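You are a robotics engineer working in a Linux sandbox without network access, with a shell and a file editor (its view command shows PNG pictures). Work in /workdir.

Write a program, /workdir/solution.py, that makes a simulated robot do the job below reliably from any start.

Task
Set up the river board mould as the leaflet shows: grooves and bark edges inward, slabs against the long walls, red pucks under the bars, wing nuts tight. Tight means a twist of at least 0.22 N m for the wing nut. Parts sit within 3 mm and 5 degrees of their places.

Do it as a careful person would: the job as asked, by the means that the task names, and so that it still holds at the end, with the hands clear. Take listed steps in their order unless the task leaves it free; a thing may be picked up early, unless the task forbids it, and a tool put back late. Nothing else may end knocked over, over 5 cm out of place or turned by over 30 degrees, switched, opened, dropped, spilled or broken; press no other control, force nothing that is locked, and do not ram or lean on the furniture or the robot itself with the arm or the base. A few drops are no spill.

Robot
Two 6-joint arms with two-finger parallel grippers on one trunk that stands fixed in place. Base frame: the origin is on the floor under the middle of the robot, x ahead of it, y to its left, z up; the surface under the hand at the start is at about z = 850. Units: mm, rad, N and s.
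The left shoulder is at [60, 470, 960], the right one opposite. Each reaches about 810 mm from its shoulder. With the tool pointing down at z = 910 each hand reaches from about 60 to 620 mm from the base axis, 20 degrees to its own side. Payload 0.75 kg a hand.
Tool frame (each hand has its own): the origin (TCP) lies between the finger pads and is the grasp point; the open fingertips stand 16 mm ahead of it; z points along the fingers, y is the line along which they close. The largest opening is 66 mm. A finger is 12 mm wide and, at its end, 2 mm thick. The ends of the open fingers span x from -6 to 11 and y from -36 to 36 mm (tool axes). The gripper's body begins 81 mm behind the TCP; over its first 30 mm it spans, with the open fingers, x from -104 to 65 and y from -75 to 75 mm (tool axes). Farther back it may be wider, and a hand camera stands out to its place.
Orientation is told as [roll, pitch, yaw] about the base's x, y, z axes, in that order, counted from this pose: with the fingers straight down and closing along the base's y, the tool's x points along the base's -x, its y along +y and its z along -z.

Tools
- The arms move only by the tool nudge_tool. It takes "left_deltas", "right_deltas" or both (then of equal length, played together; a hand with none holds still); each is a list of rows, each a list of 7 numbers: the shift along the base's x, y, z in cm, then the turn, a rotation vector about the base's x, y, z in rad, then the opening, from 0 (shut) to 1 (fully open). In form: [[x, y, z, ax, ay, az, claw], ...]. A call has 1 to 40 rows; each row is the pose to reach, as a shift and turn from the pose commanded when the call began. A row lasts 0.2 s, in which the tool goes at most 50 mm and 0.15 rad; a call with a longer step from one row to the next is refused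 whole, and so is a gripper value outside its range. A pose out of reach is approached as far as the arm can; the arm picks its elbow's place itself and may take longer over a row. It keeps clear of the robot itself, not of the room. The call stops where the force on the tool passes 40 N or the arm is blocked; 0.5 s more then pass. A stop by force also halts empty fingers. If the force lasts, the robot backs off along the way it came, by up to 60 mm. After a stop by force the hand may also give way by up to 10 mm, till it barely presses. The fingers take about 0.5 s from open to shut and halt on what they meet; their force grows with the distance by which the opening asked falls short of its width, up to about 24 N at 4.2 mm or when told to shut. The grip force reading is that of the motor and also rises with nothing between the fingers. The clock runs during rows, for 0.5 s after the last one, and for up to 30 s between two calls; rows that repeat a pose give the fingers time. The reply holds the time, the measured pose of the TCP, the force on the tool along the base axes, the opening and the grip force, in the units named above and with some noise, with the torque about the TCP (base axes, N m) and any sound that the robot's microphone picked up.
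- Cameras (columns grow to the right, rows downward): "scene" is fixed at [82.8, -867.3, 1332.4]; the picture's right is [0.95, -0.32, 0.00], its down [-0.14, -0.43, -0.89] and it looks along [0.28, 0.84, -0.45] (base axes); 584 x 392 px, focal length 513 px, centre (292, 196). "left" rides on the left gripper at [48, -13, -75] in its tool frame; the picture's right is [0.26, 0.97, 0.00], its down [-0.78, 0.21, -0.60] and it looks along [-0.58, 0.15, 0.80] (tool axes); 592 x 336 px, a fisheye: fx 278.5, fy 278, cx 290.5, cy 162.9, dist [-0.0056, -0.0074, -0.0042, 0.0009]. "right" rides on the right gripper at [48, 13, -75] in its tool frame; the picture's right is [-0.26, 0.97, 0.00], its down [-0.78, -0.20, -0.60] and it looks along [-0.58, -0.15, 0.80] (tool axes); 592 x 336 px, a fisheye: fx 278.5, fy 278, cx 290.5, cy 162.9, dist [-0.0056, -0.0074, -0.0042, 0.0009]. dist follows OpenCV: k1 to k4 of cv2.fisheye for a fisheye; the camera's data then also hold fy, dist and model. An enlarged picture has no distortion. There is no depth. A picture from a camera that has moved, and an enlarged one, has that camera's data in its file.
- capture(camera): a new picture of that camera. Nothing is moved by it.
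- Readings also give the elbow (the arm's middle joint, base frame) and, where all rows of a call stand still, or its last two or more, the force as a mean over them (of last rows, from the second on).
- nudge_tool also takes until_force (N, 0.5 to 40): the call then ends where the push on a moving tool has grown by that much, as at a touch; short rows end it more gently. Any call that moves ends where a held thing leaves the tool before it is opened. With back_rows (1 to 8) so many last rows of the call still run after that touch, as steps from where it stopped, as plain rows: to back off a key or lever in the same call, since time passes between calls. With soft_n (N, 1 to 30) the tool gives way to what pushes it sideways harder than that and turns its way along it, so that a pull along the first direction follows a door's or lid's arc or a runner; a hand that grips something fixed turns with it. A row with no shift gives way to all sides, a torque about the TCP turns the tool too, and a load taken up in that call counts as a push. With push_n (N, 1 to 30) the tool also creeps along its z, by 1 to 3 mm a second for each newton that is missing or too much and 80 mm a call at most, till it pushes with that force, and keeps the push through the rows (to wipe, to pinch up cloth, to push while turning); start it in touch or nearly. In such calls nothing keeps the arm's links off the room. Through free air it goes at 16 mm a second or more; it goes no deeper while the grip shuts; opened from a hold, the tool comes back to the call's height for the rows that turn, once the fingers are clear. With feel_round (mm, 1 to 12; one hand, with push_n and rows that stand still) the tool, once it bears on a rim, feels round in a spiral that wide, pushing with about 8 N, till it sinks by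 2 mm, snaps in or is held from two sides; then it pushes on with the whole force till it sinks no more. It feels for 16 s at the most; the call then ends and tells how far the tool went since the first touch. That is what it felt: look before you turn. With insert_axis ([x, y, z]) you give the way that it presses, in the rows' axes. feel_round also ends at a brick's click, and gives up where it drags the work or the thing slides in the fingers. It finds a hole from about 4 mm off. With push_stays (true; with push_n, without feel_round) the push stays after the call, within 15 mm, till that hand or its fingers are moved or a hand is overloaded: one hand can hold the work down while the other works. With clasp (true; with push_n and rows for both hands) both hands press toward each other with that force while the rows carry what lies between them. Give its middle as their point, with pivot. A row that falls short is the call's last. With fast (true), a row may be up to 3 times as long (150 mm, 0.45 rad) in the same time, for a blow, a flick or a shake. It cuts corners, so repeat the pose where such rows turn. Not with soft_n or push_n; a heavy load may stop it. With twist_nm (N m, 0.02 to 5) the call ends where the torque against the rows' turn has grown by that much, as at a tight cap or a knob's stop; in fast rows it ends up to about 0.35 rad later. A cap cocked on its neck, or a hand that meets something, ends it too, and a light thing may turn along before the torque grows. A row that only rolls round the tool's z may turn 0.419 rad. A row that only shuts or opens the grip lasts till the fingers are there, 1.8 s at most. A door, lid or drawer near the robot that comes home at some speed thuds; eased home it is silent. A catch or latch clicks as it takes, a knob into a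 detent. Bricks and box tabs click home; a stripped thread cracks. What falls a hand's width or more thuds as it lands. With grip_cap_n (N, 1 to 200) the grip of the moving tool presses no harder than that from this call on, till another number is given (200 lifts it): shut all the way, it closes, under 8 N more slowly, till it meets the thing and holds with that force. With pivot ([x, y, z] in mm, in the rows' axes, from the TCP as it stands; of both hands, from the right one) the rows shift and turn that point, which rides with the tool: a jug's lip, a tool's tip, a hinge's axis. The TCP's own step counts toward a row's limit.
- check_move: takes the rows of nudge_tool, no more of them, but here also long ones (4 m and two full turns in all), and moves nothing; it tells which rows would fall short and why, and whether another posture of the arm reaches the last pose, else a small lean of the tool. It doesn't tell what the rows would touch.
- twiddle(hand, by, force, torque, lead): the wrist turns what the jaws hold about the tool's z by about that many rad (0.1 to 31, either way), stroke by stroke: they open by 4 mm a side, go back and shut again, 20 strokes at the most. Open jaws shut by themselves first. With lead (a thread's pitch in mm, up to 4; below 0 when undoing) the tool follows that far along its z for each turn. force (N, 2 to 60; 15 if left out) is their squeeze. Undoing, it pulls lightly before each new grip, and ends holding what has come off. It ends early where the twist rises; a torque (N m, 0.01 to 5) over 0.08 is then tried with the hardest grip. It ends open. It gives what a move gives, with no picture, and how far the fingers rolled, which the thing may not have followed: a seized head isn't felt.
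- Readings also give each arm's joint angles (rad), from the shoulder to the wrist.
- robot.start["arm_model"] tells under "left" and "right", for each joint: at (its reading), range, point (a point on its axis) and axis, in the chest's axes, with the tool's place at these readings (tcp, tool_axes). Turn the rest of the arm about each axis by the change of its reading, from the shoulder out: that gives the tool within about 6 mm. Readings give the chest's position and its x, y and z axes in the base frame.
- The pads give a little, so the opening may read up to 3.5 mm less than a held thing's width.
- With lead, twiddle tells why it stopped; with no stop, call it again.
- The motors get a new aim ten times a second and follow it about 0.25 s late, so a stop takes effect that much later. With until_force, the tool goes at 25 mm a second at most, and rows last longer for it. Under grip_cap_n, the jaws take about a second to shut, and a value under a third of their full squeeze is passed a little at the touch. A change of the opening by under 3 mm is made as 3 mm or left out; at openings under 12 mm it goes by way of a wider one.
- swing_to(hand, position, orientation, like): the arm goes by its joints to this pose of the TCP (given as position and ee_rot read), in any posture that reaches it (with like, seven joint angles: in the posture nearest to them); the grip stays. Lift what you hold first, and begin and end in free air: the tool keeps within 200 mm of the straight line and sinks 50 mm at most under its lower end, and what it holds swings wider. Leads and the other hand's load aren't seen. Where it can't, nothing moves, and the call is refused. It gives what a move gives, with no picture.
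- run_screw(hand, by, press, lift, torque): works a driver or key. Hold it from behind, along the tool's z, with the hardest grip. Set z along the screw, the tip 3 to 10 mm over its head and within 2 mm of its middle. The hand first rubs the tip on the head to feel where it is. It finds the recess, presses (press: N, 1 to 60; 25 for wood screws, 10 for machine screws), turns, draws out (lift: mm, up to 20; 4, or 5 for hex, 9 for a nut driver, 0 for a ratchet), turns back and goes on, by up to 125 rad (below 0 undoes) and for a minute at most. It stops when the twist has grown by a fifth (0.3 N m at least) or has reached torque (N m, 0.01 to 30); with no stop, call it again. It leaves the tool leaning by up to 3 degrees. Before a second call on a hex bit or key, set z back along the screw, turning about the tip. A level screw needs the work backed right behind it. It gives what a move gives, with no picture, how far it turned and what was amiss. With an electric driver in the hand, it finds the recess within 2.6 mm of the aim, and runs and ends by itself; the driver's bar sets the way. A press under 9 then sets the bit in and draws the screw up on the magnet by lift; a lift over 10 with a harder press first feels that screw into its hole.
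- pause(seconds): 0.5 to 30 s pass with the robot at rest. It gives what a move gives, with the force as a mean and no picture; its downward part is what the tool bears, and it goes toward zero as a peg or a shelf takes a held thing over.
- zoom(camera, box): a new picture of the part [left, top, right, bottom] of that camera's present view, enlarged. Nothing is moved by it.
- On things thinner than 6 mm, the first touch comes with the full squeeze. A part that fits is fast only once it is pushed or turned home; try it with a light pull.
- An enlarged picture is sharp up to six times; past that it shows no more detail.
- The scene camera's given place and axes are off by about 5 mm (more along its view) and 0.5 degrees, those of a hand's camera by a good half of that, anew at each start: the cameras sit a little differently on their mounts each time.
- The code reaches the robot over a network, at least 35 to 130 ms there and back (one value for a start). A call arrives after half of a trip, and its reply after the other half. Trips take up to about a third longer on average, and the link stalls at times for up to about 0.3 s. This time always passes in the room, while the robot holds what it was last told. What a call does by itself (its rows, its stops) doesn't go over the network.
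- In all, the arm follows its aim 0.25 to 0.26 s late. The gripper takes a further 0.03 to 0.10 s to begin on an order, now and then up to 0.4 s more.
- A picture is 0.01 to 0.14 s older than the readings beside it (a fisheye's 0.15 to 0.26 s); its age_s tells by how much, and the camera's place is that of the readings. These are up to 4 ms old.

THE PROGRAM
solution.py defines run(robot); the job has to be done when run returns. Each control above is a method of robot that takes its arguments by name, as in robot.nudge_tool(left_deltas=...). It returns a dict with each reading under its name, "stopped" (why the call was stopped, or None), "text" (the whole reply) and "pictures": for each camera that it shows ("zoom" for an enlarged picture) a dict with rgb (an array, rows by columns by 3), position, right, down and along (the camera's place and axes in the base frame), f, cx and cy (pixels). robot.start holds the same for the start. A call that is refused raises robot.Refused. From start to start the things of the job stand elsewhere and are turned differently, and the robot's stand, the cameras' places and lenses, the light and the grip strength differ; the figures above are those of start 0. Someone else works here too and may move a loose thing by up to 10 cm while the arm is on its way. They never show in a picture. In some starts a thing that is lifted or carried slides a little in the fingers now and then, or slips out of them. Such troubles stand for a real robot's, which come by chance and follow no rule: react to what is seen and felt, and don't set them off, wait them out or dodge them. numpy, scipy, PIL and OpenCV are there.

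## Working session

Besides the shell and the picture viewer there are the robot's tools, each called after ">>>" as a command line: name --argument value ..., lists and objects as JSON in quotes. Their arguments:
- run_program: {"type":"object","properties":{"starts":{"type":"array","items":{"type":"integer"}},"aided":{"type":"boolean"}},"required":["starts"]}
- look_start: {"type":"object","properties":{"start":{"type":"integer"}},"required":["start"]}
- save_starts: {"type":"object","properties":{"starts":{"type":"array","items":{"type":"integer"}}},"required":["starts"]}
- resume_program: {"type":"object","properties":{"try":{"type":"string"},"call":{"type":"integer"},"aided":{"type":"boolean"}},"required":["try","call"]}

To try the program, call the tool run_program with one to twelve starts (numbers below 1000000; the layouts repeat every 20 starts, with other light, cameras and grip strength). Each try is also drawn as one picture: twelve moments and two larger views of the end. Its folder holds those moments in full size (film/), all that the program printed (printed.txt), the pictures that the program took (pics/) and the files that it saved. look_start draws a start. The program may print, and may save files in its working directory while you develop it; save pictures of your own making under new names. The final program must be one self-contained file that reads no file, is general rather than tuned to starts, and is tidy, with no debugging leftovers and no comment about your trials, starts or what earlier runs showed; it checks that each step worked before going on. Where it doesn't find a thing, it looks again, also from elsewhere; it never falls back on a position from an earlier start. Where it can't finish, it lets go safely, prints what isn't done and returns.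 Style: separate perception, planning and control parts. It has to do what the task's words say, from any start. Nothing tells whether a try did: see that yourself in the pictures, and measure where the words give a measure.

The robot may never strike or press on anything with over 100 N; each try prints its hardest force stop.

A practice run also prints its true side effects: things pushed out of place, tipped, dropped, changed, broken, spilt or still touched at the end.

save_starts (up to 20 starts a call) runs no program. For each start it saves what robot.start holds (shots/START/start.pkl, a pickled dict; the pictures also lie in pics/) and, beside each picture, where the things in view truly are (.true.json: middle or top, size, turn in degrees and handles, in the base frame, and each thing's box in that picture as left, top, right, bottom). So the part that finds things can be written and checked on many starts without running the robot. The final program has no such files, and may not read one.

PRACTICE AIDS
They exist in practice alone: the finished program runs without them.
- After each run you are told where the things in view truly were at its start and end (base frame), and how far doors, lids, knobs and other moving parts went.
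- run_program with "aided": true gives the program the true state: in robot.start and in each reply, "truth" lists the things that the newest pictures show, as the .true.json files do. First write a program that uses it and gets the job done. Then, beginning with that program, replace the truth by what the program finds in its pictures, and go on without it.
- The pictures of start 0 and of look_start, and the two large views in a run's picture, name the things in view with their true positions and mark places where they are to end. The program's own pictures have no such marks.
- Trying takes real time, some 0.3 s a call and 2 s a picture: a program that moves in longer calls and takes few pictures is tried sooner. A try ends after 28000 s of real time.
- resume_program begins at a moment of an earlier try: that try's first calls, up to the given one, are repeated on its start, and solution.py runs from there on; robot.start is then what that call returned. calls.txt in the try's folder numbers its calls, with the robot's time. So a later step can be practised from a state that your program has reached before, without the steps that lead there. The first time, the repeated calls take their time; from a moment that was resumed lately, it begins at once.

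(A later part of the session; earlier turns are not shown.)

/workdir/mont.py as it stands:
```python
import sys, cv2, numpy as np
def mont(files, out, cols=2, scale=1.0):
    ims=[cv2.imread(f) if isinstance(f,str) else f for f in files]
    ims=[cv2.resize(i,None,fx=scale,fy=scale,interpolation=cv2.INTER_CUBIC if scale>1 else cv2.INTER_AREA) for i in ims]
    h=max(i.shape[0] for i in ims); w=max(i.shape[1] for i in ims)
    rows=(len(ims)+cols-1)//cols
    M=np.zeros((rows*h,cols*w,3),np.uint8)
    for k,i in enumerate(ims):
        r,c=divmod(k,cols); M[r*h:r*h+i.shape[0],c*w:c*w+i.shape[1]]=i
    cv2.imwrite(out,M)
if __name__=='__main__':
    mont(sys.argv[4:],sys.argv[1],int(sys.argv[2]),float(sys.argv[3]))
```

View /workdir/runs/038_start50/film.png

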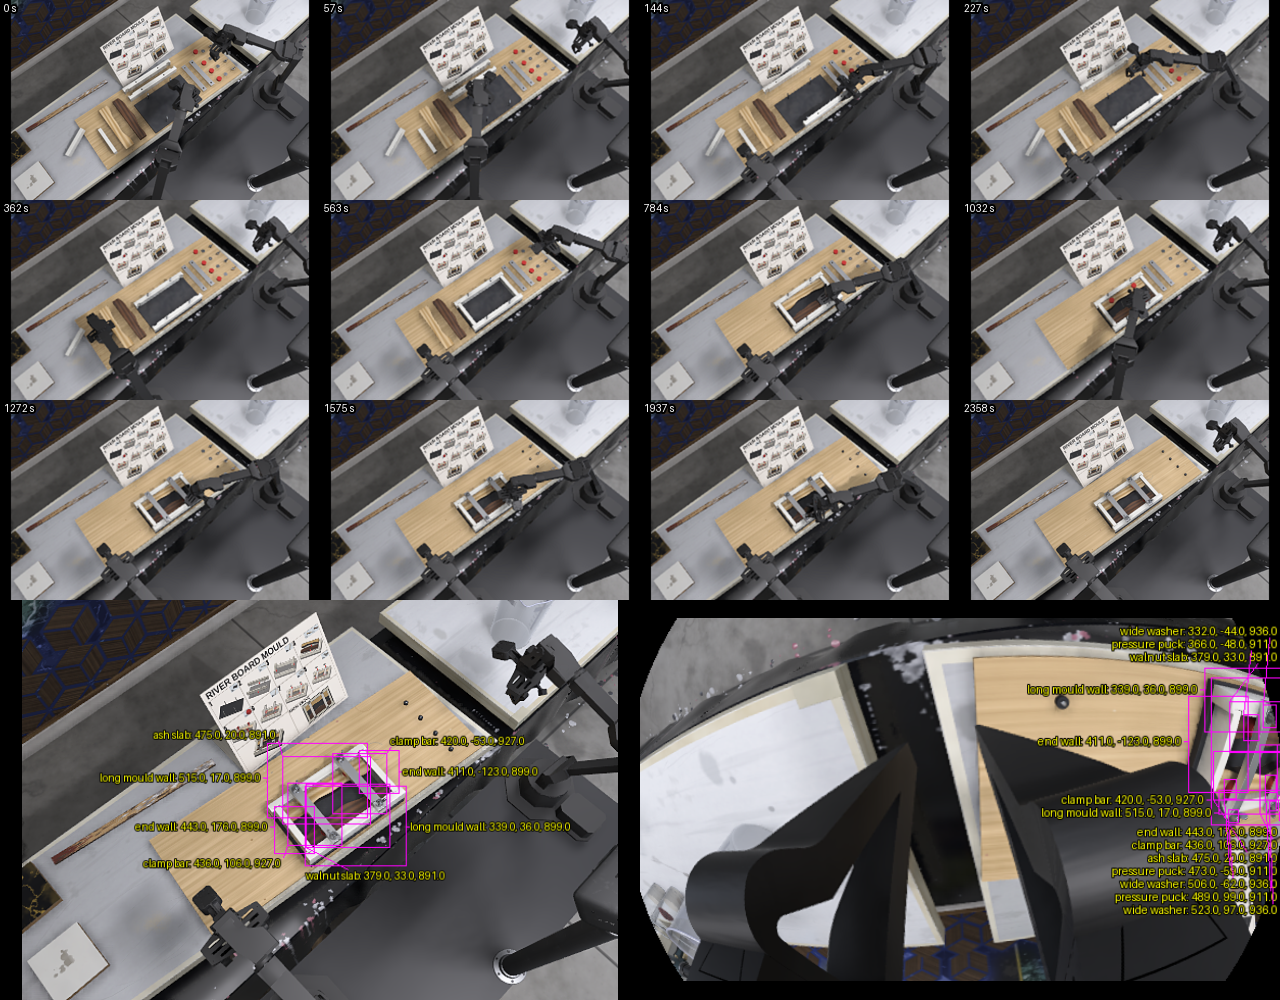

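View /workdir/runs/038_start48/film.png

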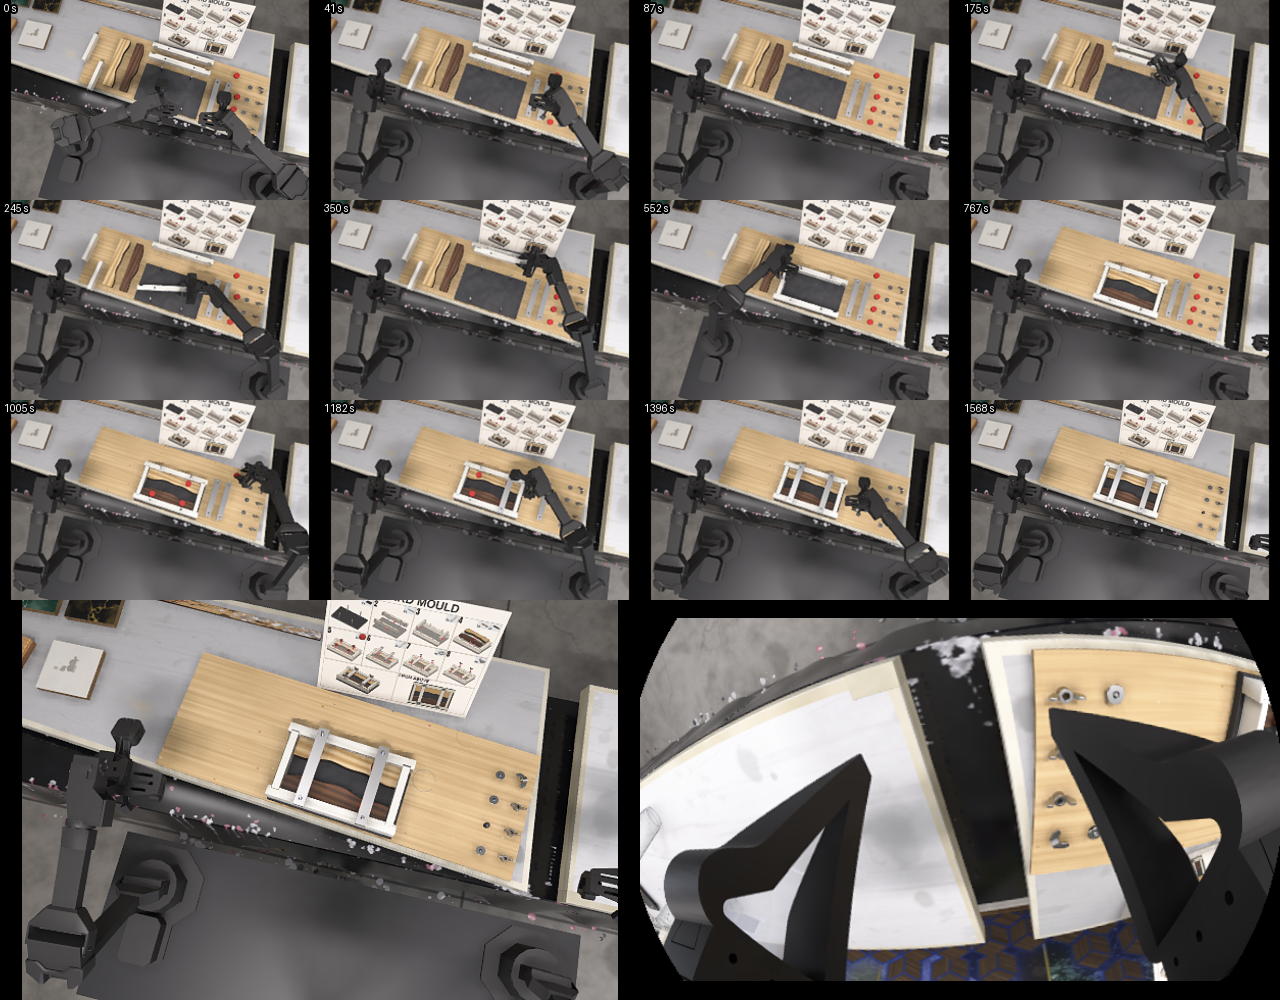

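```bash
cd /workdir && ls runs/038_start48/snap | awk -F_ '$1>=600' | tr '\n' ' '; ls runs/038_start48/*.ck | tr '\n' ' ' | sed 's/runs.038_start48.//g'; python3 mont.py tmp/a.png 4 0.55 runs/038_start48/snap/06{15,23,28,32,37,43,61,68,74}_see.jpg runs/038_start48/snap/06{89,91,93}_look.jpg
```

```text
0601_see.jpg 0604_see.jpg 0609_see.jpg 0612_see.jpg 0613_look.jpg 0615_see.jpg 0623_see.jpg 0626_see.jpg 0628_see.jpg 0632_see.jpg 0635_see.jpg 0637_see.jpg 0643_see.jpg 0646_see.jpg 0649_see.jpg 0652_see.jpg 0654_see.jpg 0661_see.jpg 0665_look.jpg 0668_see.jpg 0674_see.jpg 0687_look.jpg 0689_look.jpg 0691_look.jpg 0693_look.jpg 0695_look.jpg 0698_look.jpg 0700_look.jpg 0705_look.jpg 0707_look.jpg c120.ck c133.ck c145.ck c150.ck c166.ck c194.ck c213.ck c238.ck c271.ck c305.ck c336.ck c347.ck c375.ck c390.ck c411.ck c43.ck c432.ck c45.ck c455.ck c479.ck c505.ck c51.ck c529.ck c552.ck c575.ck c59.ck c601.ck c646.ck c66.ck c665.ck c677.ck c76.ck c99.ck 
```

View /workdir/tmp/a.png

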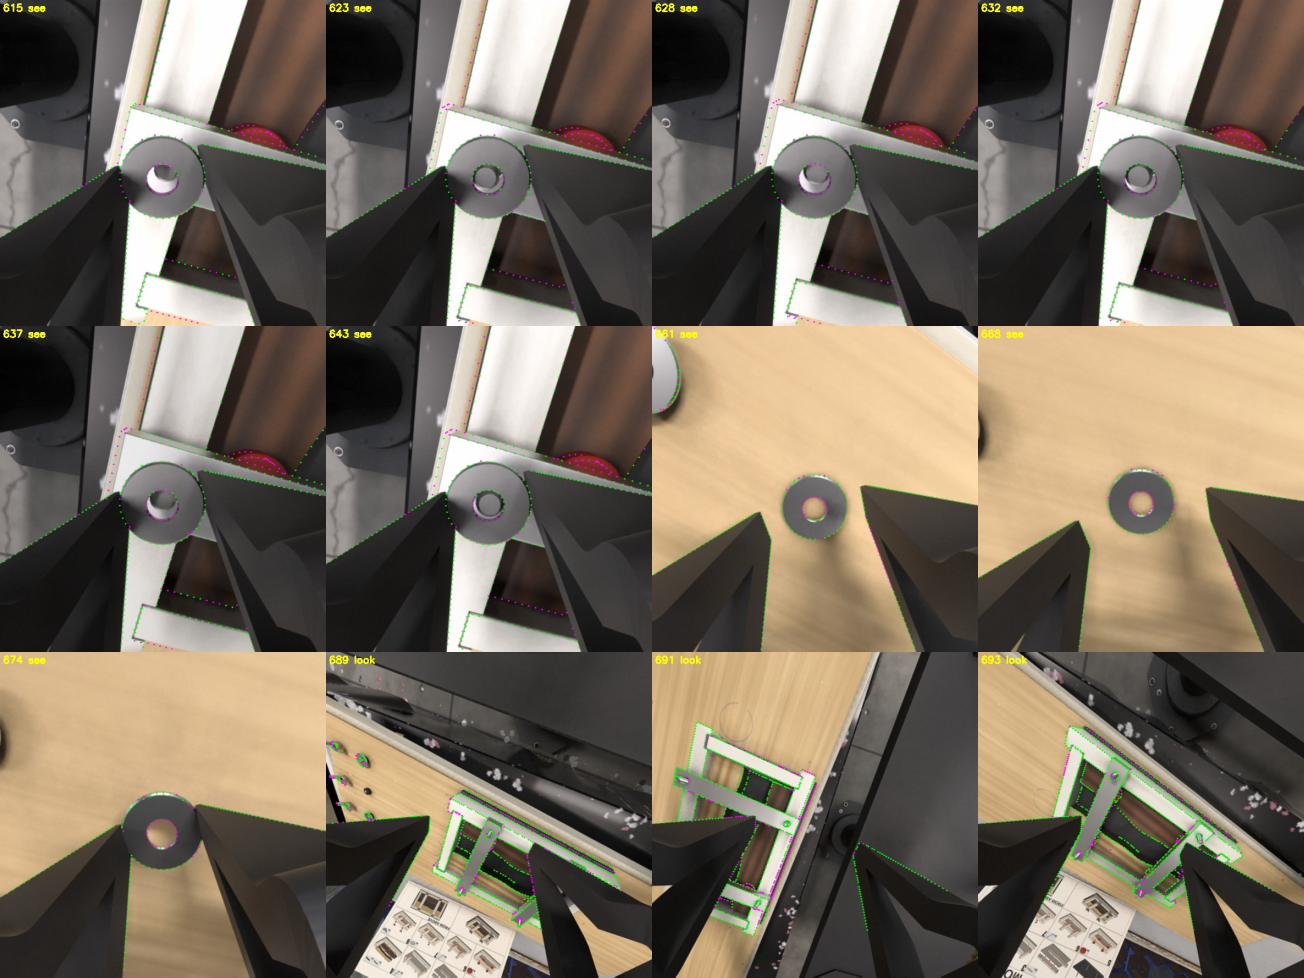

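```bash
cd /workdir && cat > tmp/pegs.py <<'EOF'
import re,sys,glob
for d in sorted(sum((glob.glob(f'/workdir/runs/{r}_*') for r in sys.argv[2].split(',')),[])):
    kind=None; out=[]; cur=None
    for l in open(d+'/log.txt'):
        m=re.match(r'\[(\d+) ',l)
        if not m: continue
        n=int(m.group(1))
        if '=== move' in l:
            if cur: out.append(cur)
            cur=[f'{d[-7:]}@{n} '+l.split('move ')[1].split(' place')[0][-5:]+' L'+l.split()[-1]+':'] if (sys.argv[1] in l and ' place ' in l) else None; last=None
        elif cur is not None and 'misses' in l:
            v=[float(x) for x in l.split('misses')[1].strip(' []\n').split()]
            z=min(v[2],v[5])
            if last!=n: cur.append(f'{z:.1f}' + (f'({max((v[0]**2+v[1]**2)**.5,(v[3]**2+v[4]**2)**.5):.1f})' if z<2 else ''))
            last=n
        elif cur is not None and ' home 0' in l and len(cur)>1: cur.append('|')
        elif cur is not None and ('!!!' in l): cur.append('!!'+l.split('SETBACK')[1].strip()[:18]); out.append(cur); cur=None
        elif cur is not None and ('placed' in l): out.append(cur); cur=None
    for c in out: print(' '.join(c))
EOF
python3 tmp/pegs.py washer 037,038
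```

```text
start41@466 right L15: -2.4(0.5) 6.3 6.1 -0.3(1.3)
start41@488 right L40: -2.5(0.3) 3.3 6.7 7.0 -0.6(0.9)
start41@532  left L20: -3.3(0.6) -0.5(0.3) 5.5 -3.9(0.3) -1.1(0.3) !!lost a washer
start41@587  left L20: !!lost a washer
start41@605  left L25: -3.7(0.4) 2.5 3.9 12.1 -0.2(0.3)
start42@512 right L10: -2.6(0.6) 1.8(0.8) 6.6 0.2(0.5)
start42@536 right L10: -4.6(0.7) 4.7 4.5 0.1(0.5)
start42@559 right L20: -1.4(0.7) -1.4(1.1) 0.0(1.3) 0.3(0.8) | -1.5(0.7) -1.0(1.2) -1.2(1.0) -1.1(1.2) | -3.5(0.7) -3.0(0.4) -1.4(1.4) -1.4(1.5) !!found no way in
start42@620  left L10: -4.0(0.5) 5.5 5.7 0.3(1.1)
start42@645 right L40: -4.2(0.3) 5.5 5.5 -3.8(1.3) 0.1(1.4)
start43@445 right L10: -2.0(0.8) -1.4(0.4) 2.8 3.3 | -2.4(0.5) -2.1(0.3) 0.9(0.8) 0.3(1.3) | -4.1(0.4) 1.4(0.2) 7.6 -2.4(0.4) 0.9(0.3)
start43@492 right L15: -3.6(0.6) 0.3(0.1) 3.9 -3.8(0.3) -0.9(0.4)
start43@520 right L25: -3.0(0.7) 2.3 6.7 6.5 -1.9(0.6) 1.0(0.9)
start43@547 right L40: -0.0(1.7) 1.2(1.3) 0.4(1.7) -5.2(2.0) | -4.4(0.6) 1.0(0.2) -0.0(1.6) -0.4(1.7) | -6.5(1.7) -5.7(1.1) -2.0(1.9) -2.3(1.9) !!found no way in
start43@620 right L40: -2.2(0.6) 1.6(0.2) 2.1 2.1 | -1.2(0.5) 0.2(0.2) 0.3(1.6) 0.4(1.6) | -3.1(0.3) 0.1(0.9) 6.3 -4.3(0.5) -0.9(0.5)
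start44@578 right L10: -4.4(0.2) 6.2 5.7 -0.7(0.6)
start44@603 right L10: -4.0(0.7) 1.4(0.7) 5.8 -0.2(0.3)
start44@626 right L25: -2.1(0.4) -2.1(0.2) -1.9(1.5) -2.7(1.1) | -1.3(0.2) -2.6(0.4) -2.8(1.7) -2.9(1.9) | -2.0(0.4) -1.8(0.1) 1.0(1.8) 1.0(1.9) !!found no way in
start44@693  left L5: -3.2(0.7) 1.9(0.3) 2.5 2.4 | -2.8(0.3) 0.6(0.2) 5.6 -0.2(0.6) !!lost a washer
start44@742 right L40: -1.7(0.5) -1.4(0.8) 1.3(0.8) 1.4(1.0) | -6.6(0.4) 1.4(1.0) 5.0 -6.2(0.4) -5.9(0.3)
start45@524 right L10: -4.0(0.1) 1.6(0.5) 7.9 0.0(0.5)
start45@547 right L30: -4.2(0.4) 1.4(1.2) 6.2 -5.6(0.4) 0.2(0.9)
start45@574 right L40: -2.1(0.7) 1.1(1.0) 3.4 -5.2(1.3) -2.4(1.3) -0.2(1.4)
start45@626  left L5: -1.4(0.2) -1.1(0.3) 1.1(1.2) 1.1(1.1) | -3.1(0.5) -1.4(0.5) 0.7(1.7) 0.7(1.3) | -3.2(0.6) -2.2(1.4) 0.9(1.3) 0.8(1.0) !!found no way in
start45@695  left L5: -4.0(0.4) -0.0(0.6) 9.1 0.9(0.7)
start47@873 right L10: -3.3(0.3) 0.9(0.1) 3.5 -3.7(0.7) -1.2(0.5)
start47@901 right L15: -3.2(0.4) 5.0 4.7 -0.4(0.8)
start47@925 right L20: -2.7(0.7) 3.1 5.3 5.2 -0.5(0.8)
start47@950 right L40: -3.0(0.7) 2.2 9.6 9.6 -3.1(0.7) -2.2(1.0) -0.3(1.1)
start48@601 right L10: -1.3(0.2) 0.1(0.4) -0.8(1.8) 0.5(1.5) | -1.6(0.5) -1.4(0.5) -0.8(1.6) -0.8(1.6) | -2.9(0.7) -2.8(0.7) 1.1(0.8) 1.6(0.7) !!found no way in
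start48@665 right L5: !!stopped in row 19 
start50@548 right L10: -3.8(0.2) 3.6 7.1 7.0 -1.2(0.5)
start50@574 right L20: -3.7(0.7) 1.1(1.3) 8.0 0.2(0.2)
start50@599 right L30: -2.5(0.3) 3.7 9.0 9.0 -0.6(1.1)
start50@646  left L15: -4.3(0.6) 3.0 7.9 7.9 -0.8(0.3)
start59@638 right L10: -3.1(0.5) 0.6(0.6) 2.8 2.7 | -2.5(0.4) -2.2(0.3) 0.4(1.7) 0.5(2.0) | -4.2(0.1) 4.1 8.8 8.3 0.7(0.4)
start59@685 right L15: -1.8(0.8) -0.5(0.9) -0.1(1.2) -1.1(1.3) | -2.3(0.4) -1.4(0.4) -0.9(1.0) -0.6(1.0) | -4.0(0.3) 4.2 7.2 7.7 -2.6(0.3) 0.1(0.4)
start59@733 right L20: -3.6(0.4) 3.6 11.4 11.2 0.6(1.2)
start59@759 right L40: -2.1(0.2) 0.6(0.7) 1.7(1.4) 1.7(1.6) | -2.6(0.8) -3.8(0.4) -4.0(1.1) -2.2(1.0) | -1.8(0.7) -2.1(0.4) -5.9(1.7) -5.5(2.0) !!found no way in
start59@822 right L40: !!stopped in row 31 
start59@850 right L40: -3.3(0.6) 1.3(1.1) 6.7 -6.6(0.3) -4.0(0.7) -3.4(0.5)
```

```bash
cd /workdir && X="learn\|seek\|home [1-9]\|CK\|slips\| fit "; W=130 ./lr 038_start41 532 604 "$X" | uniq; echo; W=130 ./lr 038_start44 705 742 "$X" | uniq
```

```text
[532 970s] saw washer 0.71 [0.34 -0.27 0.04 -0. -0. -0.01]
[532 970s] placed [-0. 2.12 0.04 0. -0. 0.25]
[532 970s] === move washer left place 3.5 [-0. 0. 1.] lean 20
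[536 986s] saw washer 0.79 [-0.2 0.05 -0.01 0. -0. 0.]
[536 986s] home 0 [3.73 0.83 -12.26] 0.8
[538 989s] home 0 [0.42 0.93 -0.57] 0.2
[540 992s] shut 21.8 23.7 skew 0.2
[542 994s] saw washer 0.67 [4.05 -1.4 1.43 -0.13 -0.54 -0.17]
[542 994s] release cost 0.27537271140167535
[545 1011s] saw washer 0.76 [0.26 -0.09 0.13 -0.26 -0.53 -0.01]
[546 1011s] mould 0.92
[548 1014s] saw washer 0.81 [0.18 -0.31 0.11 -0.25 -0.3 -0.]
[548 1014s] home 0 [0.13 -1.06 1.39 0.13 -1.06 1.39] 0.2
[550 1016s] misses [0.3 -0.48 -3.28 0.3 -0.48 -3.28]
[551 1018s] misses [0.15 0.27 -0.5 0.15 0.27 -0.5]
[553 1023s] saw washer 0.76 [0.05 -0.04 0.09 0.12 0.09 -0.01]
[553 1023s] misses [-0.5 1.59 5.54 -0.5 1.59 5.54]
[555 1026s] misses [-0.2 0.17 -3.88 -0.2 0.17 -3.88]
[556 1027s] misses [-0.34 0.04 -1.09 -0.34 0.04 -1.09]
[564 1037s] mould 0.79
[568 1044s] refind [0.76, 0.83]
[568 1044s] found washer [353.19 213.69 934.98] 9.45501111483976 [0. 0. 1.]
[568 1044s] === move washer right stop 6.9 [-0. 0. 1.] lean 10
[571 1054s] saw washer 0.9 [-0.03 0.2 0. -0. 0. -0.99]
[571 1054s] home 0 [-0.24 0.99 -9.45] 0.3
[573 1056s] home 0 [-0.4 -0.15 -1.36] 0.2
[574 1058s] shut 22.7 23.7 skew 0.8
[576 1060s] saw washer 0.7 [0. 0.05 0.05 0.77 0.3 -0.03]
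[576 1060s] release cost 0.2506553904644999
[578 1064s] saw washer 0.62 [-0.08 0.08 -0.2 -0.17 -0.44 0.01]
[580 1065s] saw washer 0.66 [0.05 -0.02 0.11 -0.04 0.04 0.]
[580 1065s] home 0 [-0.88 -0.59 -4.98 -0.88 -0.59 -4.98] 0.2
[583 1069s] misses [-0.43 -0.13 0.38 -0.43 -0.13 0.38]
[587 1073s] saw washer 0.71 [-0.01 0.13 0.02 -0. -0. 0.]
[587 1073s] placed [-0.07 0.06 0.02 0. -0. -0.23]
[587 1073s] === move washer left place 3.4 [-0. -0. 1.] lean 20
[591 1088s] saw washer 0.75 [-0.03 -0.15 -0. -0. 0. -0.]
[591 1088s] home 0 [3.29 0.39 -29.84] 0.9
[593 1091s] home 0 [0.79 -0.35 -2.3] 0.1
[596 1094s] shut 0.0 23.7 skew 0.3

[705 1320s] saw washer 0.73 [0.03 -0.1 -1.38 0.93 -1.16 0.06]
[705 1320s] release cost 0.15650038929864954
[708 1330s] saw washer 0.61 [0.07 0.03 0.11 -0.46 -0.29 0.02]
[709 1330s] mould 0.77
[711 1333s] saw washer 0.57 [0.04 0.1 -0.08 -0.21 -0.01 0.01]
[711 1333s] home 0 [1.08 0.46 0.51 1.08 0.46 0.51] 0.4
[714 1338s] misses [0.07 -0.69 -3.25 0.07 -0.69 -3.25]
[715 1340s] misses [0.31 0.01 1.91 0.31 0.01 1.91]
[717 1345s] saw washer 0.7 [-0.56 0.14 2.15 -0.17 1.58 0.06]
[717 1345s] misses [-0.71 -0.23 2.5 -0.71 -0.23 2.5]
[718 1347s] misses [-0.28 -0.53 2.39 -0.28 -0.53 2.39]
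[720 1349s] saw washer 0.61 [0.01 0.02 -0.01 0.06 0.1 -0.01]
[722 1351s] saw washer 0.62 [0.03 0.01 -0.1 0.07 -0.12 -0.]
[722 1351s] home 0 [-0.61 0.84 -2.47 -0.61 0.84 -2.47] 0.2
[725 1356s] misses [0.25 0.24 -2.78 0.25 0.24 -2.78]
[726 1357s] misses [-0.03 -0.17 0.61 -0.03 -0.17 0.61]
[728 1363s] saw washer 0.62 [-0.03 0.03 0.01 -0.06 0.05 0.01]
[728 1363s] misses [-0.75 -0.44 5.63 -0.75 -0.44 5.63]
[730 1366s] misses [-0.42 -0.49 -0.18 -0.42 -0.49 -0.18]
[738 1376s] mould 0.72
[742 1384s] refind [0.8, 0.89]
[742 1384s] found washer [296.86 109.26 935.] -95.65858816196622 [0. -0. 1.]
[742 1384s] === move washer right place 3.2 [0. -0. 1.] lean 40
```

```bash
cd /workdir && python3 tmp/pegs.py "wing nut" 038 | grep "|\|!!"; echo; python3 tmp/pegs.py "wing nut" 038 | wc -l;  python3 tmp/pegs.py "bar" 038; python3 tmp/pegs.py "long wall" 038
```

```text
start41@708 right L35: -1.8(0.5) 0.5(0.4) -0.2(0.9) -0.3(0.9) | -4.0(0.7) 1.7(0.4) 8.4 -0.8(0.1)
start42@744 right L10: -1.8(0.2) 0.7(0.1) 1.5(0.7) 1.5(0.5) | -3.1(0.3) -0.8(0.6) 1.0(0.9) 1.0(0.1) | -3.5(0.6) 0.1(0.4) 1.0(0.8) 0.9(0.5) !!found no way in
start44@860 right L10: -1.4(0.4) 1.4(0.3) 1.1(0.8) 1.1(0.8) | -3.1(0.3) 3.6 5.5 5.3 -1.2(0.3)
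start50@754 right L15: -3.1(0.6) -1.7(0.7) -0.5(0.4) -0.7(0.3) | -2.7(0.7) -1.6(0.5) -1.7(1.4) -1.5(1.5) | -3.7(0.4) 0.0(0.7) 7.7 -1.6(0.1) -0.8(0.6)
start59@879 right L5: -1.7(0.2) 1.1(1.0) 0.9(0.0) 1.0(0.2) | -2.8(0.5) 3.6 6.6 6.6 -0.8(0.7)

32
start41@398 right L40: -1.9(0.1) 2.4 8.2 8.0 -1.3(1.2)
start41@441  left L30: -4.6(0.7) 6.7 6.9 0.5(0.1)
start42@448 right L10: -4.5(0.6) 7.2 7.2 0.8(0.9)
start42@489  left L25: -4.2(0.9) 5.4 5.9 0.1(0.8)
start43@379 right L10: -3.2(0.6) 4.9 5.0 0.1(1.0)
start43@420  left L10: -3.9(0.9) 4.1 8.8 8.4 0.5(0.3)
start44@488 right L0: -2.9(0.7) -2.8(0.6) 1.0(0.8) 0.8(0.6) | -2.2(0.8) -1.9(1.2) -1.5(0.6) -1.5(0.4) | -4.8(0.9) 4.7 4.4 -0.5(0.5)
start44@554  left L10: -4.6(0.6) 1.0(0.8) 6.5 0.9(0.4)
start45@458 right L25: -4.4(0.9) 5.7 6.0 0.3(0.9)
start45@497  left L0: -3.6(1.1) 4.2 8.2 8.2 -0.1(0.9)
start47@804 right L5: -2.5(0.6) 4.3 7.5 7.4 -0.2(1.1)
start47@847  left L20: -2.7(1.0) 6.3 7.2 0.9(1.8)
start48@529 right L25: -3.5(0.4) 7.6 8.0 0.8(1.1)
start48@575  left L10: -2.8(0.7) 2.6 3.7 6.6 -2.4(0.8) 0.3(0.9)
start50@476 right L20: -4.6(0.7) 7.0 7.2 -0.7(2.1)
start50@522  left L20: -2.9(1.2) 6.0 6.1 0.4(1.3)
start59@512 right L5: -2.8(1.1) -1.9(0.6) 2.1 1.9(2.2) | -2.6(0.9) -1.6(1.2) 2.2 2.7 | -4.2(0.9) -2.1(0.5) 0.4(1.7) 0.3(2.0) !!found no way in
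start59@570 right L10: -4.3(0.9) 1.1(0.6) 7.9 1.4(0.2)
start59@613  left L30: -4.3(0.9) 6.4 7.3 -0.1(1.7)
start41@43  left L35: -3.3(0.4) 2.7 6.3 6.3 -0.4(0.8)
start41@86  left L25: -3.1(0.2) 7.2 7.2 -1.0(1.3)
start42@43 right L35: -3.2(0.8) 1.2(0.9) 3.3 -1.1(0.5)
start42@84 right L25: -3.8(0.8) 7.2 7.0 -0.6(2.0)
start43@43 right L35: -4.3(0.9) 0.2(1.3) 6.1 0.9(1.5)
start43@88  left L25: -4.1(0.6) 4.3 6.6 6.5 -0.8(0.6)
start44@43 right L30: -4.4(0.8) 1.8(0.8) 3.7 -0.8(1.3)
start44@64 right L40: -3.5(1.0) -3.3(0.5) -2.6(1.5) -2.6(1.2) | -2.8(1.2) 3.1 7.5 7.5 -0.8(2.0)
start45@43  left L35: -3.8(0.7) 1.7(0.5) 5.7 -0.6(0.9)
start45@105  left L25: -3.5(0.8) 3.5 10.6 10.1 -0.2(2.5)
start47@43 right L35: -4.1(0.9) 2.4 7.0 3.0 -2.2(2.2) -2.7(2.3)
start47@89 right L30: -1.4(0.8) 1.8(0.7) 0.2(3.2) -0.1(3.1) | -2.0(0.4) -2.2(0.6) 0.1(2.9) 0.1(2.8) | -1.9(0.7) -2.1(0.7) -3.1(0.8) -3.1(0.9) !!found no way in
start47@151 right L25: -4.2(0.9) 11.4 11.7 -0.5(0.7)
start48@166  left L15: -4.7(0.6) 3.5 7.7 7.7 0.1(1.1)
start48@213  left L30: -2.9(1.1) 7.4 7.6 -2.2(1.5) -2.3(1.4)
start50@43 right L35: -3.5(0.4) 6.4 6.2 -1.1(1.3)
start50@132 right L35: -2.2(1.1) 6.7 6.8 0.0(1.0)
start51@43 right L35: -2.5(0.2) 2.2 8.3 8.1 -0.2(1.7)
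start59@43 right L35: -4.4(0.5) 1.6(0.6) 7.6 2.1
start59@97 right L30: -3.4(0.6) 2.8 12.0 12.1 -1.0(1.8)
```

```bash
cd /workdir && X="learn\|seek\|home [1-9]\|CK\|slips\| fit "; W=130 ./lr 038_start42 744 830 "$X" | uniq | head -75; ls runs/038_start42/snap | awk -F_ '$1>=744 && $1<=830' | tr '\n' ' '
```

```text
[744 1423s] saw nut 0.78 [0.11 0.45 0.15 -0. 0. 5.48]
[744 1423s] === move nut right place 0.6 [-0. -0. 6.5] lean 10
[747 1429s] saw nut 0.62 [0.32 0.87 0.02 -0. 0. 0.86]
[747 1429s] home 0 [0.43 1.07 -8.5] 1.1
[749 1432s] home 0 [-0.15 -0.18 -0.87] 0.2
[750 1433s] shut 15.3 16.0 skew 0.2
[752 1435s] saw nut 0.77 [0.09 -0. 0. -1.62 1.12 1.07]
[752 1435s] release cost 0.7319142086642207
[754 1442s] saw nut 0.85 [-0.06 0.29 0.42 0.06 -0.34 0.08]
[755 1442s] mould 0.93
[757 1445s] saw nut 0.84 [0.09 0. 0.12 -0.03 -0.02 0.02]
[757 1445s] home 0 [-0.71 0.02 -2.17 -0.71 0.02 -2.17] 0.0
[758 1446s] misses [-0.01 -0.16 -1.81 -0.01 -0.16 -1.81]
[759 1448s] misses [0.15 -0. 0.72 0.15 -0. 0.72]
[761 1453s] saw nut 0.81 [0.05 -0.01 0.11 0.03 -0.31 -0.]
[761 1453s] misses [-0.65 -0.21 1.53 -0.65 -0.21 1.53]
[762 1455s] misses [-0.52 -0.17 1.51 -0.52 -0.17 1.51]
[764 1456s] saw nut 0.82 [-0.03 0.02 -0.01 -0.01 0.04 -0.01]
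[766 1458s] saw nut 0.83 [-0.02 0.1 0.19 -0. -0.02 -0.02]
[766 1458s] home 0 [-0.17 -0.79 1.19 -0.17 -0.79 1.19] 0.3
[771 1465s] misses [-0.27 -0.15 -3.11 -0.27 -0.15 -3.11]
[772 1466s] misses [-0.55 0.05 -0.83 -0.55 0.05 -0.83]
[774 1472s] saw nut 0.81 [-0.01 -0.01 0.05 -0.03 0.08 -0.01]
[774 1472s] misses [-0.85 -0.29 0.96 -0.85 -0.29 0.96]
[775 1473s] misses [-0.12 0.09 1.04 -0.12 0.09 1.04]
[777 1474s] saw nut 0.82 [0.06 -0.06 -0.01 -0.03 0.11 -0.01]
[779 1476s] saw nut 0.83 [0.17 -0. 0.01 0. -0.06 -0.01]
[779 1476s] home 0 [0.34 -0.53 -0.47 0.34 -0.53 -0.47] 0.1
[779 1476s] misses [0.34 -0.53 -3.47 0.34 -0.53 -3.47]
[780 1478s] misses [0.39 -0.12 0.05 0.39 -0.12 0.05]
[782 1483s] saw nut 0.8 [-0.01 -0. 0.03 0.03 -0.14 -0.01]
[782 1483s] misses [-0.68 -0.48 0.97 -0.68 -0.48 0.97]
[783 1485s] misses [-0.45 -0.26 0.94 -0.45 -0.26 0.94]
[785 1486s] saw nut 0.81 [-0.09 -0.09 0.03 -0.03 0.05 -0.01]
[788 1489s] saw nut 0.82 [0.03 0.01 0.06 0.02 -0.1 -0.03]
[788 1489s] release cost 0.13702214428856946
[790 1498s] saw nut 0.77 [0.15 0.2 -0.03 0.55 -0.43 0.03]
[792 1500s] saw nut 0.78 [0.01 0.01 -0.02 0.02 -0.03 0.02]
[792 1500s] home 0 [-0.16 -0.5 -4.29 -0.16 -0.5 -4.29] 0.2
[795 1503s] misses [0.28 -0.68 0.02 0.28 -0.68 0.02]
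[799 1508s] saw nut 0.8 [0.1 -0.11 -0.02 -0. 0. -0.03]
[799 1508s] placed [-0.63 -0.49 -0.02 -0. -0. 0.12]
[802 1513s] mould 0.77
[802 1513s] === move nut right place 0.6 [-0. -0. 6.5] lean 10
[804 1520s] saw nut 0.74 [-0.27 -0.22 -0.01 -0. -0. 0.26]
[804 1520s] home 0 [-3.11 -1.03 -11.09] 0.6
[806 1523s] home 0 [0.4 1.11 -0.32] 0.3
[807 1524s] shut 15.3 16.0 skew 0.1
[809 1526s] saw nut 0.73 [0.08 0.26 0.9 -0.36 -0.4 -0.16]
[809 1526s] release cost 0.5757563388598659
[812 1543s] saw nut 0.7 [0.11 0.31 -0.55 -0.07 1.04 0.01]
[813 1543s] mould 0.92
[815 1546s] saw nut 0.72 [-0.04 -0.02 0.02 -0.02 0.18 0.]
[815 1546s] home 0 [-1.13 0.05 -3.89 -1.13 0.05 -3.89] 0.4
[817 1549s] misses [-0.44 -0.02 -2.72 -0.44 -0.02 -2.72]
[818 1550s] misses [-0.07 0.15 6.42 -0.07 0.15 6.42]
[819 1550s] saw nut 0.72 [-0.17 -0.05 -0.1 -0.11 0.38 0.03]
[819 1550s] misses [0.1 0.28 6.52 0.1 0.28 6.52]
[821 1552s] misses [-0.23 0.29 -1.83 -0.23 0.29 -1.83]
[822 1553s] misses [-0.33 0.25 -1.76 -0.33 0.25 -1.76]
[826 1558s] saw nut 0.7 [0.14 0.06 0.03 -0. -0.01 0.31]
[826 1558s] placed [0.08 -0.23 0.03 0.01 -0. 0.4]
[828 1561s] saw nut 0.66 [-0.2 -0.23 0.06 -0. 0. -0.24]
[829 1562s] home 0 [0.57 -0.28 6.32] 0.5
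0744_see.jpg 0747_see.jpg 0752_see.jpg 0754_see.jpg 0755_look.jpg 0757_see.jpg 0761_see.jpg 0764_see.jpg 0766_see.jpg 0774_see.jpg 0777_see.jpg 0779_see.jpg 0782_see.jpg 0785_see.jpg 0788_see.jpg 0790_see.jpg 0792_see.jpg 0799_see.jpg 0802_look.jpg 0804_see.jpg 0809_see.jpg 0812_see.jpg 0813_look.jpg 0815_see.jpg 0819_see.jpg 0826_see.jpg 0828_see.jpg 
```

```bash
cd /workdir && python3 - <<'EOF'
import cv2,numpy as np
ims=[]
for n in (757,761,766,774,779,782,815,819):
    im=cv2.imread(f'runs/038_start42/snap/{n:04d}_see.jpg'); h,w=im.shape[:2]
    c=im[h//2-120:h//2+140,w//2-130:w//2+130]
    c=cv2.resize(c,None,fx=1.25,fy=1.25,interpolation=cv2.INTER_CUBIC); cv2.putText(c,str(n),(4,18),0,0.6,(0,255,255),2); ims.append(c)
cv2.imwrite('tmp/a.png',np.vstack([np.hstack(ims[:4]),np.hstack(ims[4:])]))
EOF
./rp 038_start42 right 758 762; ./rp 038_start42 right 779 783
```

```text
758 nudge_tool 1446.5 [500.1, -109.7, 974.2] [-0.018, 0.167, -2.953] F [-2.7, -2.9, -3.4] M [0.1, -0.08, 0.01] w 15.3 [ 0.71  0.7   0.81 -0.07  1.48 -2.62] 
759 nudge_tool 1447.7 [499.9, -109.8, 971.7] [-0.014, 0.164, -2.953] F [-0.7, -1.0, 0.4] M [0.03, 0.02, 0.01] w 15.3 [ 0.71  0.7   0.81 -0.07  1.48 -2.62] 
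760 nudge_tool 1453.3 [501.2, -109.8, 970.8] [-0.018, 0.164, -2.955] F [8.8, 5.9, 4.2] M [-0.12, 0.15, 0.01] w 15.3 [ 0.71  0.7   0.81 -0.07  1.48 -2.62] 
761 zoom
762 nudge_tool 1454.8 [501.1, -109.8, 970.8] [-0.018, 0.164, -2.955] F [3.8, 1.6, 3.7] M [-0.03, 0.06, 0.0] w 15.3 [ 0.71  0.7   0.81 -0.07  1.48 -2.62] 
779 zoom
780 nudge_tool 1477.8 [499.8, -109.8, 972.2] [-0.017, 0.159, -2.953] F [-6.3, -4.8, -2.3] M [0.01, -0.07, -0.02] w 15.3 [ 0.71  0.7   0.8  -0.07  1.49 -2.62] 
781 nudge_tool 1483.4 [501.4, -109.6, 971.3] [-0.019, 0.164, -2.955] F [9.1, 7.3, 4.2] M [-0.14, 0.09, -0.01] w 15.3 [ 0.71  0.71  0.8  -0.07  1.48 -2.62] 
782 zoom
783 nudge_tool 1484.8 [501.2, -109.8, 971.3] [-0.019, 0.164, -2.955] F [-1.4, -1.5, -2.0] M [0.15, -0.11, 0.02] w 15.3 [ 0.71  0.7   0.81 -0.07  1.48 -2.62] 
```

View /workdir/tmp/a.png

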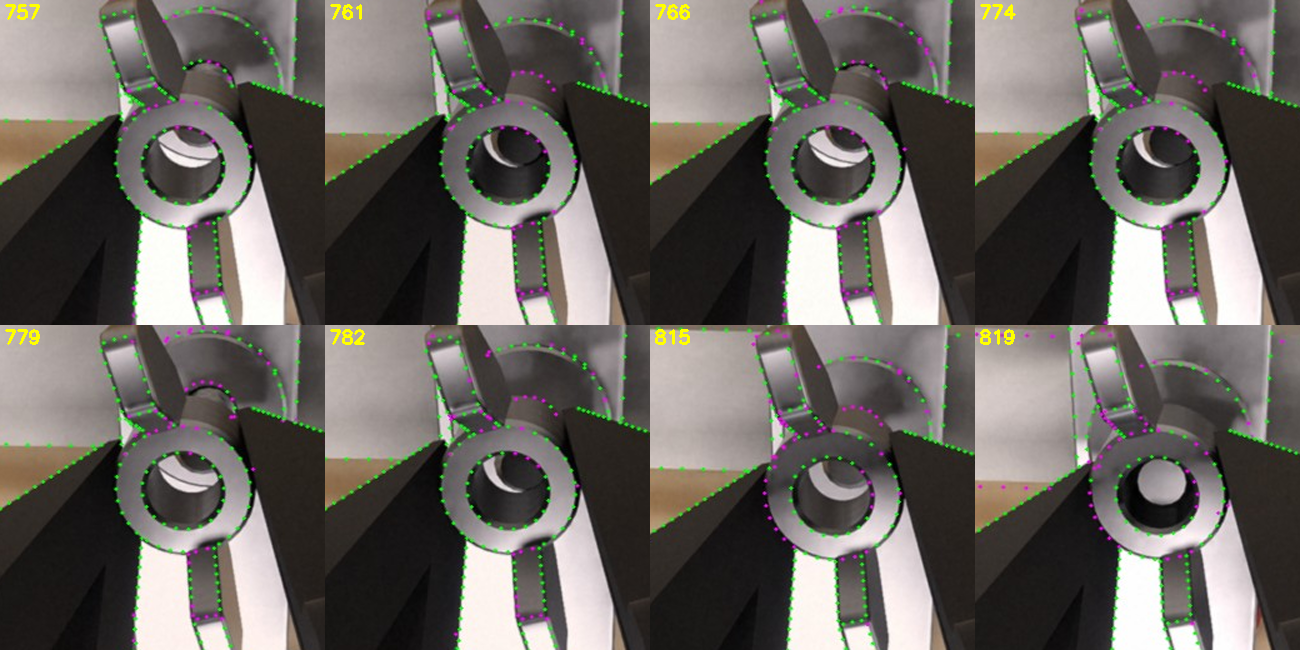

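```bash
cd /workdir && for d in runs/03[0-8]*; do ./lg $d "learn\|seek\|CK\|slips\| fit " | awk -v d=${d#runs/} '/=== move washer/{s=d" "$1" "$6" "$7" L"$NF; st=1; next} /=== move/{st=0} st==1&&/home [0-9]/{h=$0; sub(/.*home/,"",h)} st==1&&/shut/{w=$4; st=2; if (w>22.4) st=0; next} st==2&&/saw|!!!/{x=$0; sub(/.*saw washer/,"",x); line=s" h"h" w"w" "x; st=3; next} st==3&&/mould|placed|STOPPED|!!!/{print line, ($0~/STOP/?"DROPPED":""); st=0}'; done | cut -c1-170
```

```text
030_start3 [708 right place L40 h 0 [-0.79 -0.14 0.12] 0.2 w22.2  0.77 [0.09 -0.06 0.59 0.1 -0.39 0.03] 
034_start21 [552 right place L40 h 1 [0.33 -0.26 -0.74] 0.2 w22.2  0.71 [-0.31 0.03 -0.27 -0.33 0.11 0.01] 
034_start21 [578 right stop L10 h 3 [0.34 0.08 0.77] 0.1 w22.2  0.66 [-0.33 0.78 -0.45 -1.61 -0.66 0.01] 
034_start21 [636 left place L35 h 0 [-0.1 -0.97 -1.47] 0.2 w21.9  0.74 [1.27 -0.34 0. 0.02 0.36 0.06] 
034_start21 [662 right stop L10 h 0 [0.32 -0.28 -1.2] 0.2 w22.0  0.68 [-0.81 0.34 -0.52 -0.92 -1.85 0.01] 
034_start21 [682 left place L30 h 1 [-0.14 -0.1 -0.88] 0.6 w21.7  0.68 [-0.04 -0.03 0.56 -0.11 -0.38 -0.] 
034_start22 [678 right place L40 h 2 [-1.13 0.23 -1.44] 0.4 w22.0  0.74 [-0.19 -0.39 -0.61 -0.75 0.08 -0.09] DROPPED
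034_start25 [849 right place L30 h 0 [-0.13 -0.24 -0.97] 0.2 w21.8  0.81 [0.53 0.39 -0.67 0.16 -0.19 -0.08] 
034_start25 [877 right place L40 h 1 [-0.35 -0.5 -0.09] 0.2 w21.8  0.73 [0.71 -0.07 -1.15 -4.16 -10.7 -0.05] 
034_start25 [904 right place L40 h 1 [-0.5 -0.4 -0.3] 0.1 w22.3  0.74 [-0.23 0.06 0.47 0.13 -0.28 0.03] 
034_start25 [928 right stop L25 h 1 [-1.13 -0.67 -0.92] 0.3 w21.6  0.76 [0.34 -0.05 -0.46 0. 0.17 0.07] 
034_start25 [949 left place L5 h 2 [-0.82 0.29 -0.86] 0.3 w22.1  0.7 [-0.01 -0.14 -1.15 -0.73 -1.61 0.1] 
034_start25 [1021 left place L15 h 1 [-0.06 -0.89 -1.63] 0.4 w21.8  0.62 [-1.63 -0.14 1.57 -0.21 1.8 -0.04] 
034_start32 [527 right place L10 h 1 [0.54 1.16 -1.33] 0.2 w21.8  0.58 [-0.03 -0.14 0.33 -0.43 -0.5 -0.01] 
034_start32 [550 right place L10 h 1 [0.39 0.27 0.37] 0.1 w21.8  0.66 [-0.07 0.01 -0.62 -1.48 -0.01 0.02] 
034_start32 [666 right place L40 h 1 [-0.03 -0.69 -1.38] 0.1 w21.8  0.61 [0.7 -0.46 -0.56 0.02 0.66 0.] DROPPED
034_start32 [733 right place L40 h 1 [0.1 0.67 -0.89] 0.2 w21.8  0.65 [0.64 -0.22 -0.57 -0.11 0.07 0.02] 
038_start41 [466 right place L15 h 0 [0.46 0.28 -0.88] 0.1 w21.8  0.7 [-0.02 0.03 -0.51 0.08 -0.06 0.01] 
038_start41 [511 right stop L10 h 1 [-0.63 -0.24 -0.93] 0.2 w22.1  0.64 [0.04 -0.1 0.12 0.03 -0.7 0.04] 
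038_start41 [532 left place L20 h 0 [0.42 0.93 -0.57] 0.2 w21.8  0.67 [4.05 -1.4 1.43 -0.13 -0.54 -0.17] 
038_start41 [605 left place L25 h 0 [-0.13 -0.4 -1.09] 0.3 w21.8  0.62 [1.12 -0.33 -0.28 0.03 0.17 0.05] 
038_start42 [536 right place L10 h 1 [-0.38 -0.45 0.22] 0.1 w22.2  0.77 [0.03 0.46 -0.12 -1.48 0.09 -0.] 
038_start42 [559 right place L20 h 0 [-0.45 -0.5 -0.63] 0.2 w22.1  0.78 [-0.24 -0.15 -0.79 -0.11 -0.04 0.08] 
038_start42 [620 left place L10 h 0 [-0.24 0.29 -0.95] 0.2 w22.1  0.66 [-0.18 -0.12 -0.45 -0.24 -0.51 0.11] 
038_start43 [445 right place L10 h 0 [-0.12 -0.87 -0.35] 0.1 w22.1  0.75 [0.27 0.15 -0.34 0.15 -0.15 0.01] 
038_start43 [620 right place L40 h 1 [-0.45 -0.33 -1.58] 0.3 w21.8  0.82 [-1.42 1.06 0.33 0.11 -0.16 -0.01] 
038_start44 [603 right place L10 h 0 [0.47 -0.24 -0.52] 0.1 w22.1  0.69 [0.27 0.42 -0.2 -0.6 0.09 0.02] 
038_start44 [693 left place L5 h 3 [0.3 0.53 -0.81] 0.2 w22.1  0.73 [0.03 -0.1 -1.38 0.93 -1.16 0.06] 
038_start44 [742 right place L40 h 2 [0.06 0.66 0.31] 0.2 w22.1  0.72 [0.72 -0.43 -0.55 0.34 1.07 0.06] 
038_start45 [524 right place L10 h 1 [0.3 0.06 0.23] 0.2 w22.0  0.7 [-0.01 -0.12 -0.01 0.06 -0.66 -0.03] 
038_start45 [547 right place L30 h 0 [-0.11 -0.48 -1.3] 0.1 w22.4  0.77 [-0.14 -0.07 -0.19 -0.52 0.26 0.01] 
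038_start45 [626 left place L5 h 0 [-0.23 0.59 -0.73] 0.3 w22.0  0.68 [-0.2 0.18 -1.6 0.07 -2.13 -0.] 
038_start45 [695 left place L5 h 0 [-1.13 -0.04 -0.84] 0.2 w22.0  0.65 [-0.17 0.09 -0.73 -1.49 -1.23 0.03] 
038_start47 [873 right place L10 h 0 [-0.51 -0.4 0.88] 0.4 w22.2  0.68 [-0.01 0.17 -0.4 -1.45 -0.86 -0.01] 
038_start48 [665 right place L5 h 0 [0.06 0.4 -0.54] 0.4 w21.8  0.64 [0.54 0.15 -0.81 -1. 2.2 0.] DROPPED
038_start50 [646 left place L15 h 0 [0.32 -0.14 -1.49] 0.1 w21.8  0.67 [0.13 -0.12 -0.41 -0.07 -0.29 0.08] 
038_start59 [638 right place L10 h 1 [-0.07 0.84 0.09] 0.1 w22.1  0.72 [1.04 0.19 0.07 -0.61 1.12 -0.] 
038_start59 [733 right place L20 h 1 [0.78 0.55 -0.49] 0.1 w22.1  0.66 [-0.08 -0.55 1.03 -0.63 0.12 -0.01] 
038_start59 [759 right place L40 h 0 [-0.61 -0.43 -1.3] 0.2 w22.4  0.84 [0.01 0.1 0.6 1.21 0.17 -0.02] 
038_start59 [850 right place L40 h 0 [-0.72 0.76 -0.75] 0.2 w22.0  0.83 [-0.45 1.9 0.32 0.58 0.26 -0.06] grep: runs/035_start0/log.txt: No such file or directory
```

```bash
cd /workdir && for d in runs/03[478]*; do ./lg $d "learn\|seek\|CK\|slips\| fit " | awk -v d=${d#runs/} '/=== move/{s=d" "$1" "$5" "$6" "$7" L"$NF; st=1; next} st==1&&/shut/{w=$4; st=2; next} st==2&&/release cost/{st=3; next} st>=2&&/left the tool/{print s, "DROPPED at "$1, st; st=0} st==3&&/saw|!!!/{x=$0; sub(/.*\[/,"",x); sub(/\]/,"",x); split(x,a," "); if (a[1]^2+a[2]^2+a[3]^2>4 || a[4]^2+a[5]^2+a[6]^2>16 || $0~/!!!/) print s, x; st=0}'; done | cut -c1-130; for d in runs/03[478]*; do echo -n "${d#runs/}:$(grep -c '=== move' $d/log.txt) "; done
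```

```text
034_start20 [452 bar right stop L20 -0.66 0.14 -2.24 -0.05 0.07 -0.05
034_start22 [74 LW right place L35 0.3 3.02 3.93 4.9 -0.49 0.11
034_start22 [187 EW left stop L15 0.69 4.53 1.72 -0.3 0.17 0.02
034_start22 [650 washer right place L20 0.03 -0.36 -1.13 -13.73 2.28 -1.97
034_start24 [102 EW left place L15 5.51 -1.97 0.06 -0.35 -0.31 0.32
034_start24 [406 bar right stop L15 DROPPED at [415 3
034_start25 [169 EW left place L16 3.46 -0.48 2.49 -0.06 0.17 -0.04
034_start32 [666 washer right place L40 DROPPED at [675 3
038_start42 [320 ash left place L30 0.59 -3.87 -5.33 -2.54 0.11 0.34
038_start47 [151 LW right place L25 0.02 -0.86 -2.38 -1.93 0.02 -0.13
038_start47 [250 EW right place L15 -0.68 -0.26 -4.59 0.25 3.31 0.08
038_start47 [660 ash left place L35 DROPPED at [669 3
038_start47 [847 bar left place L20 -2.02 0.05 -4.93 0.35 3.22 0.06
038_start48 [166 LW left place L15 0.03 -0.69 -5.24 -1.74 0.23 -0.02
038_start48 [665 washer right place L5 DROPPED at [677 3
038_start50 [69 LW right stop L46 1.54 1.02 -3.07 1.84 -0.63 0.05
038_start50 [157 EW left place L15 4.65 -1.3 0.95 -0.12 0.04 0.02
038_start50 [387 puck right stop L15 1.27 0.29 -3.37 0.27 -0.99 0.01
038_start50 [754 nut right place L15 -1.04 -0.35 -2.84 -3.84 8.92 0.3
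038_start51 [70 LW right stop L46 -0.58 1.85 2.15 2.95 -0.39 1.02
038_start59 [72 LW right stop L38 -0.22 2.07 1.86 4.16 -0.72 1.08
038_start59 [822 washer right place L40 DROPPED at [831 3
034_start20:28 034_start21:28 034_start22:22 034_start24:16 034_start25:31 034_start32:32 037_start20:6 038_start41:29 038_start42:33 038_start43:27 038_start44:26 038_start45:30 038_start47:27 038_start48:22 038_start50:28 038_start51:3 038_start59:33 
```

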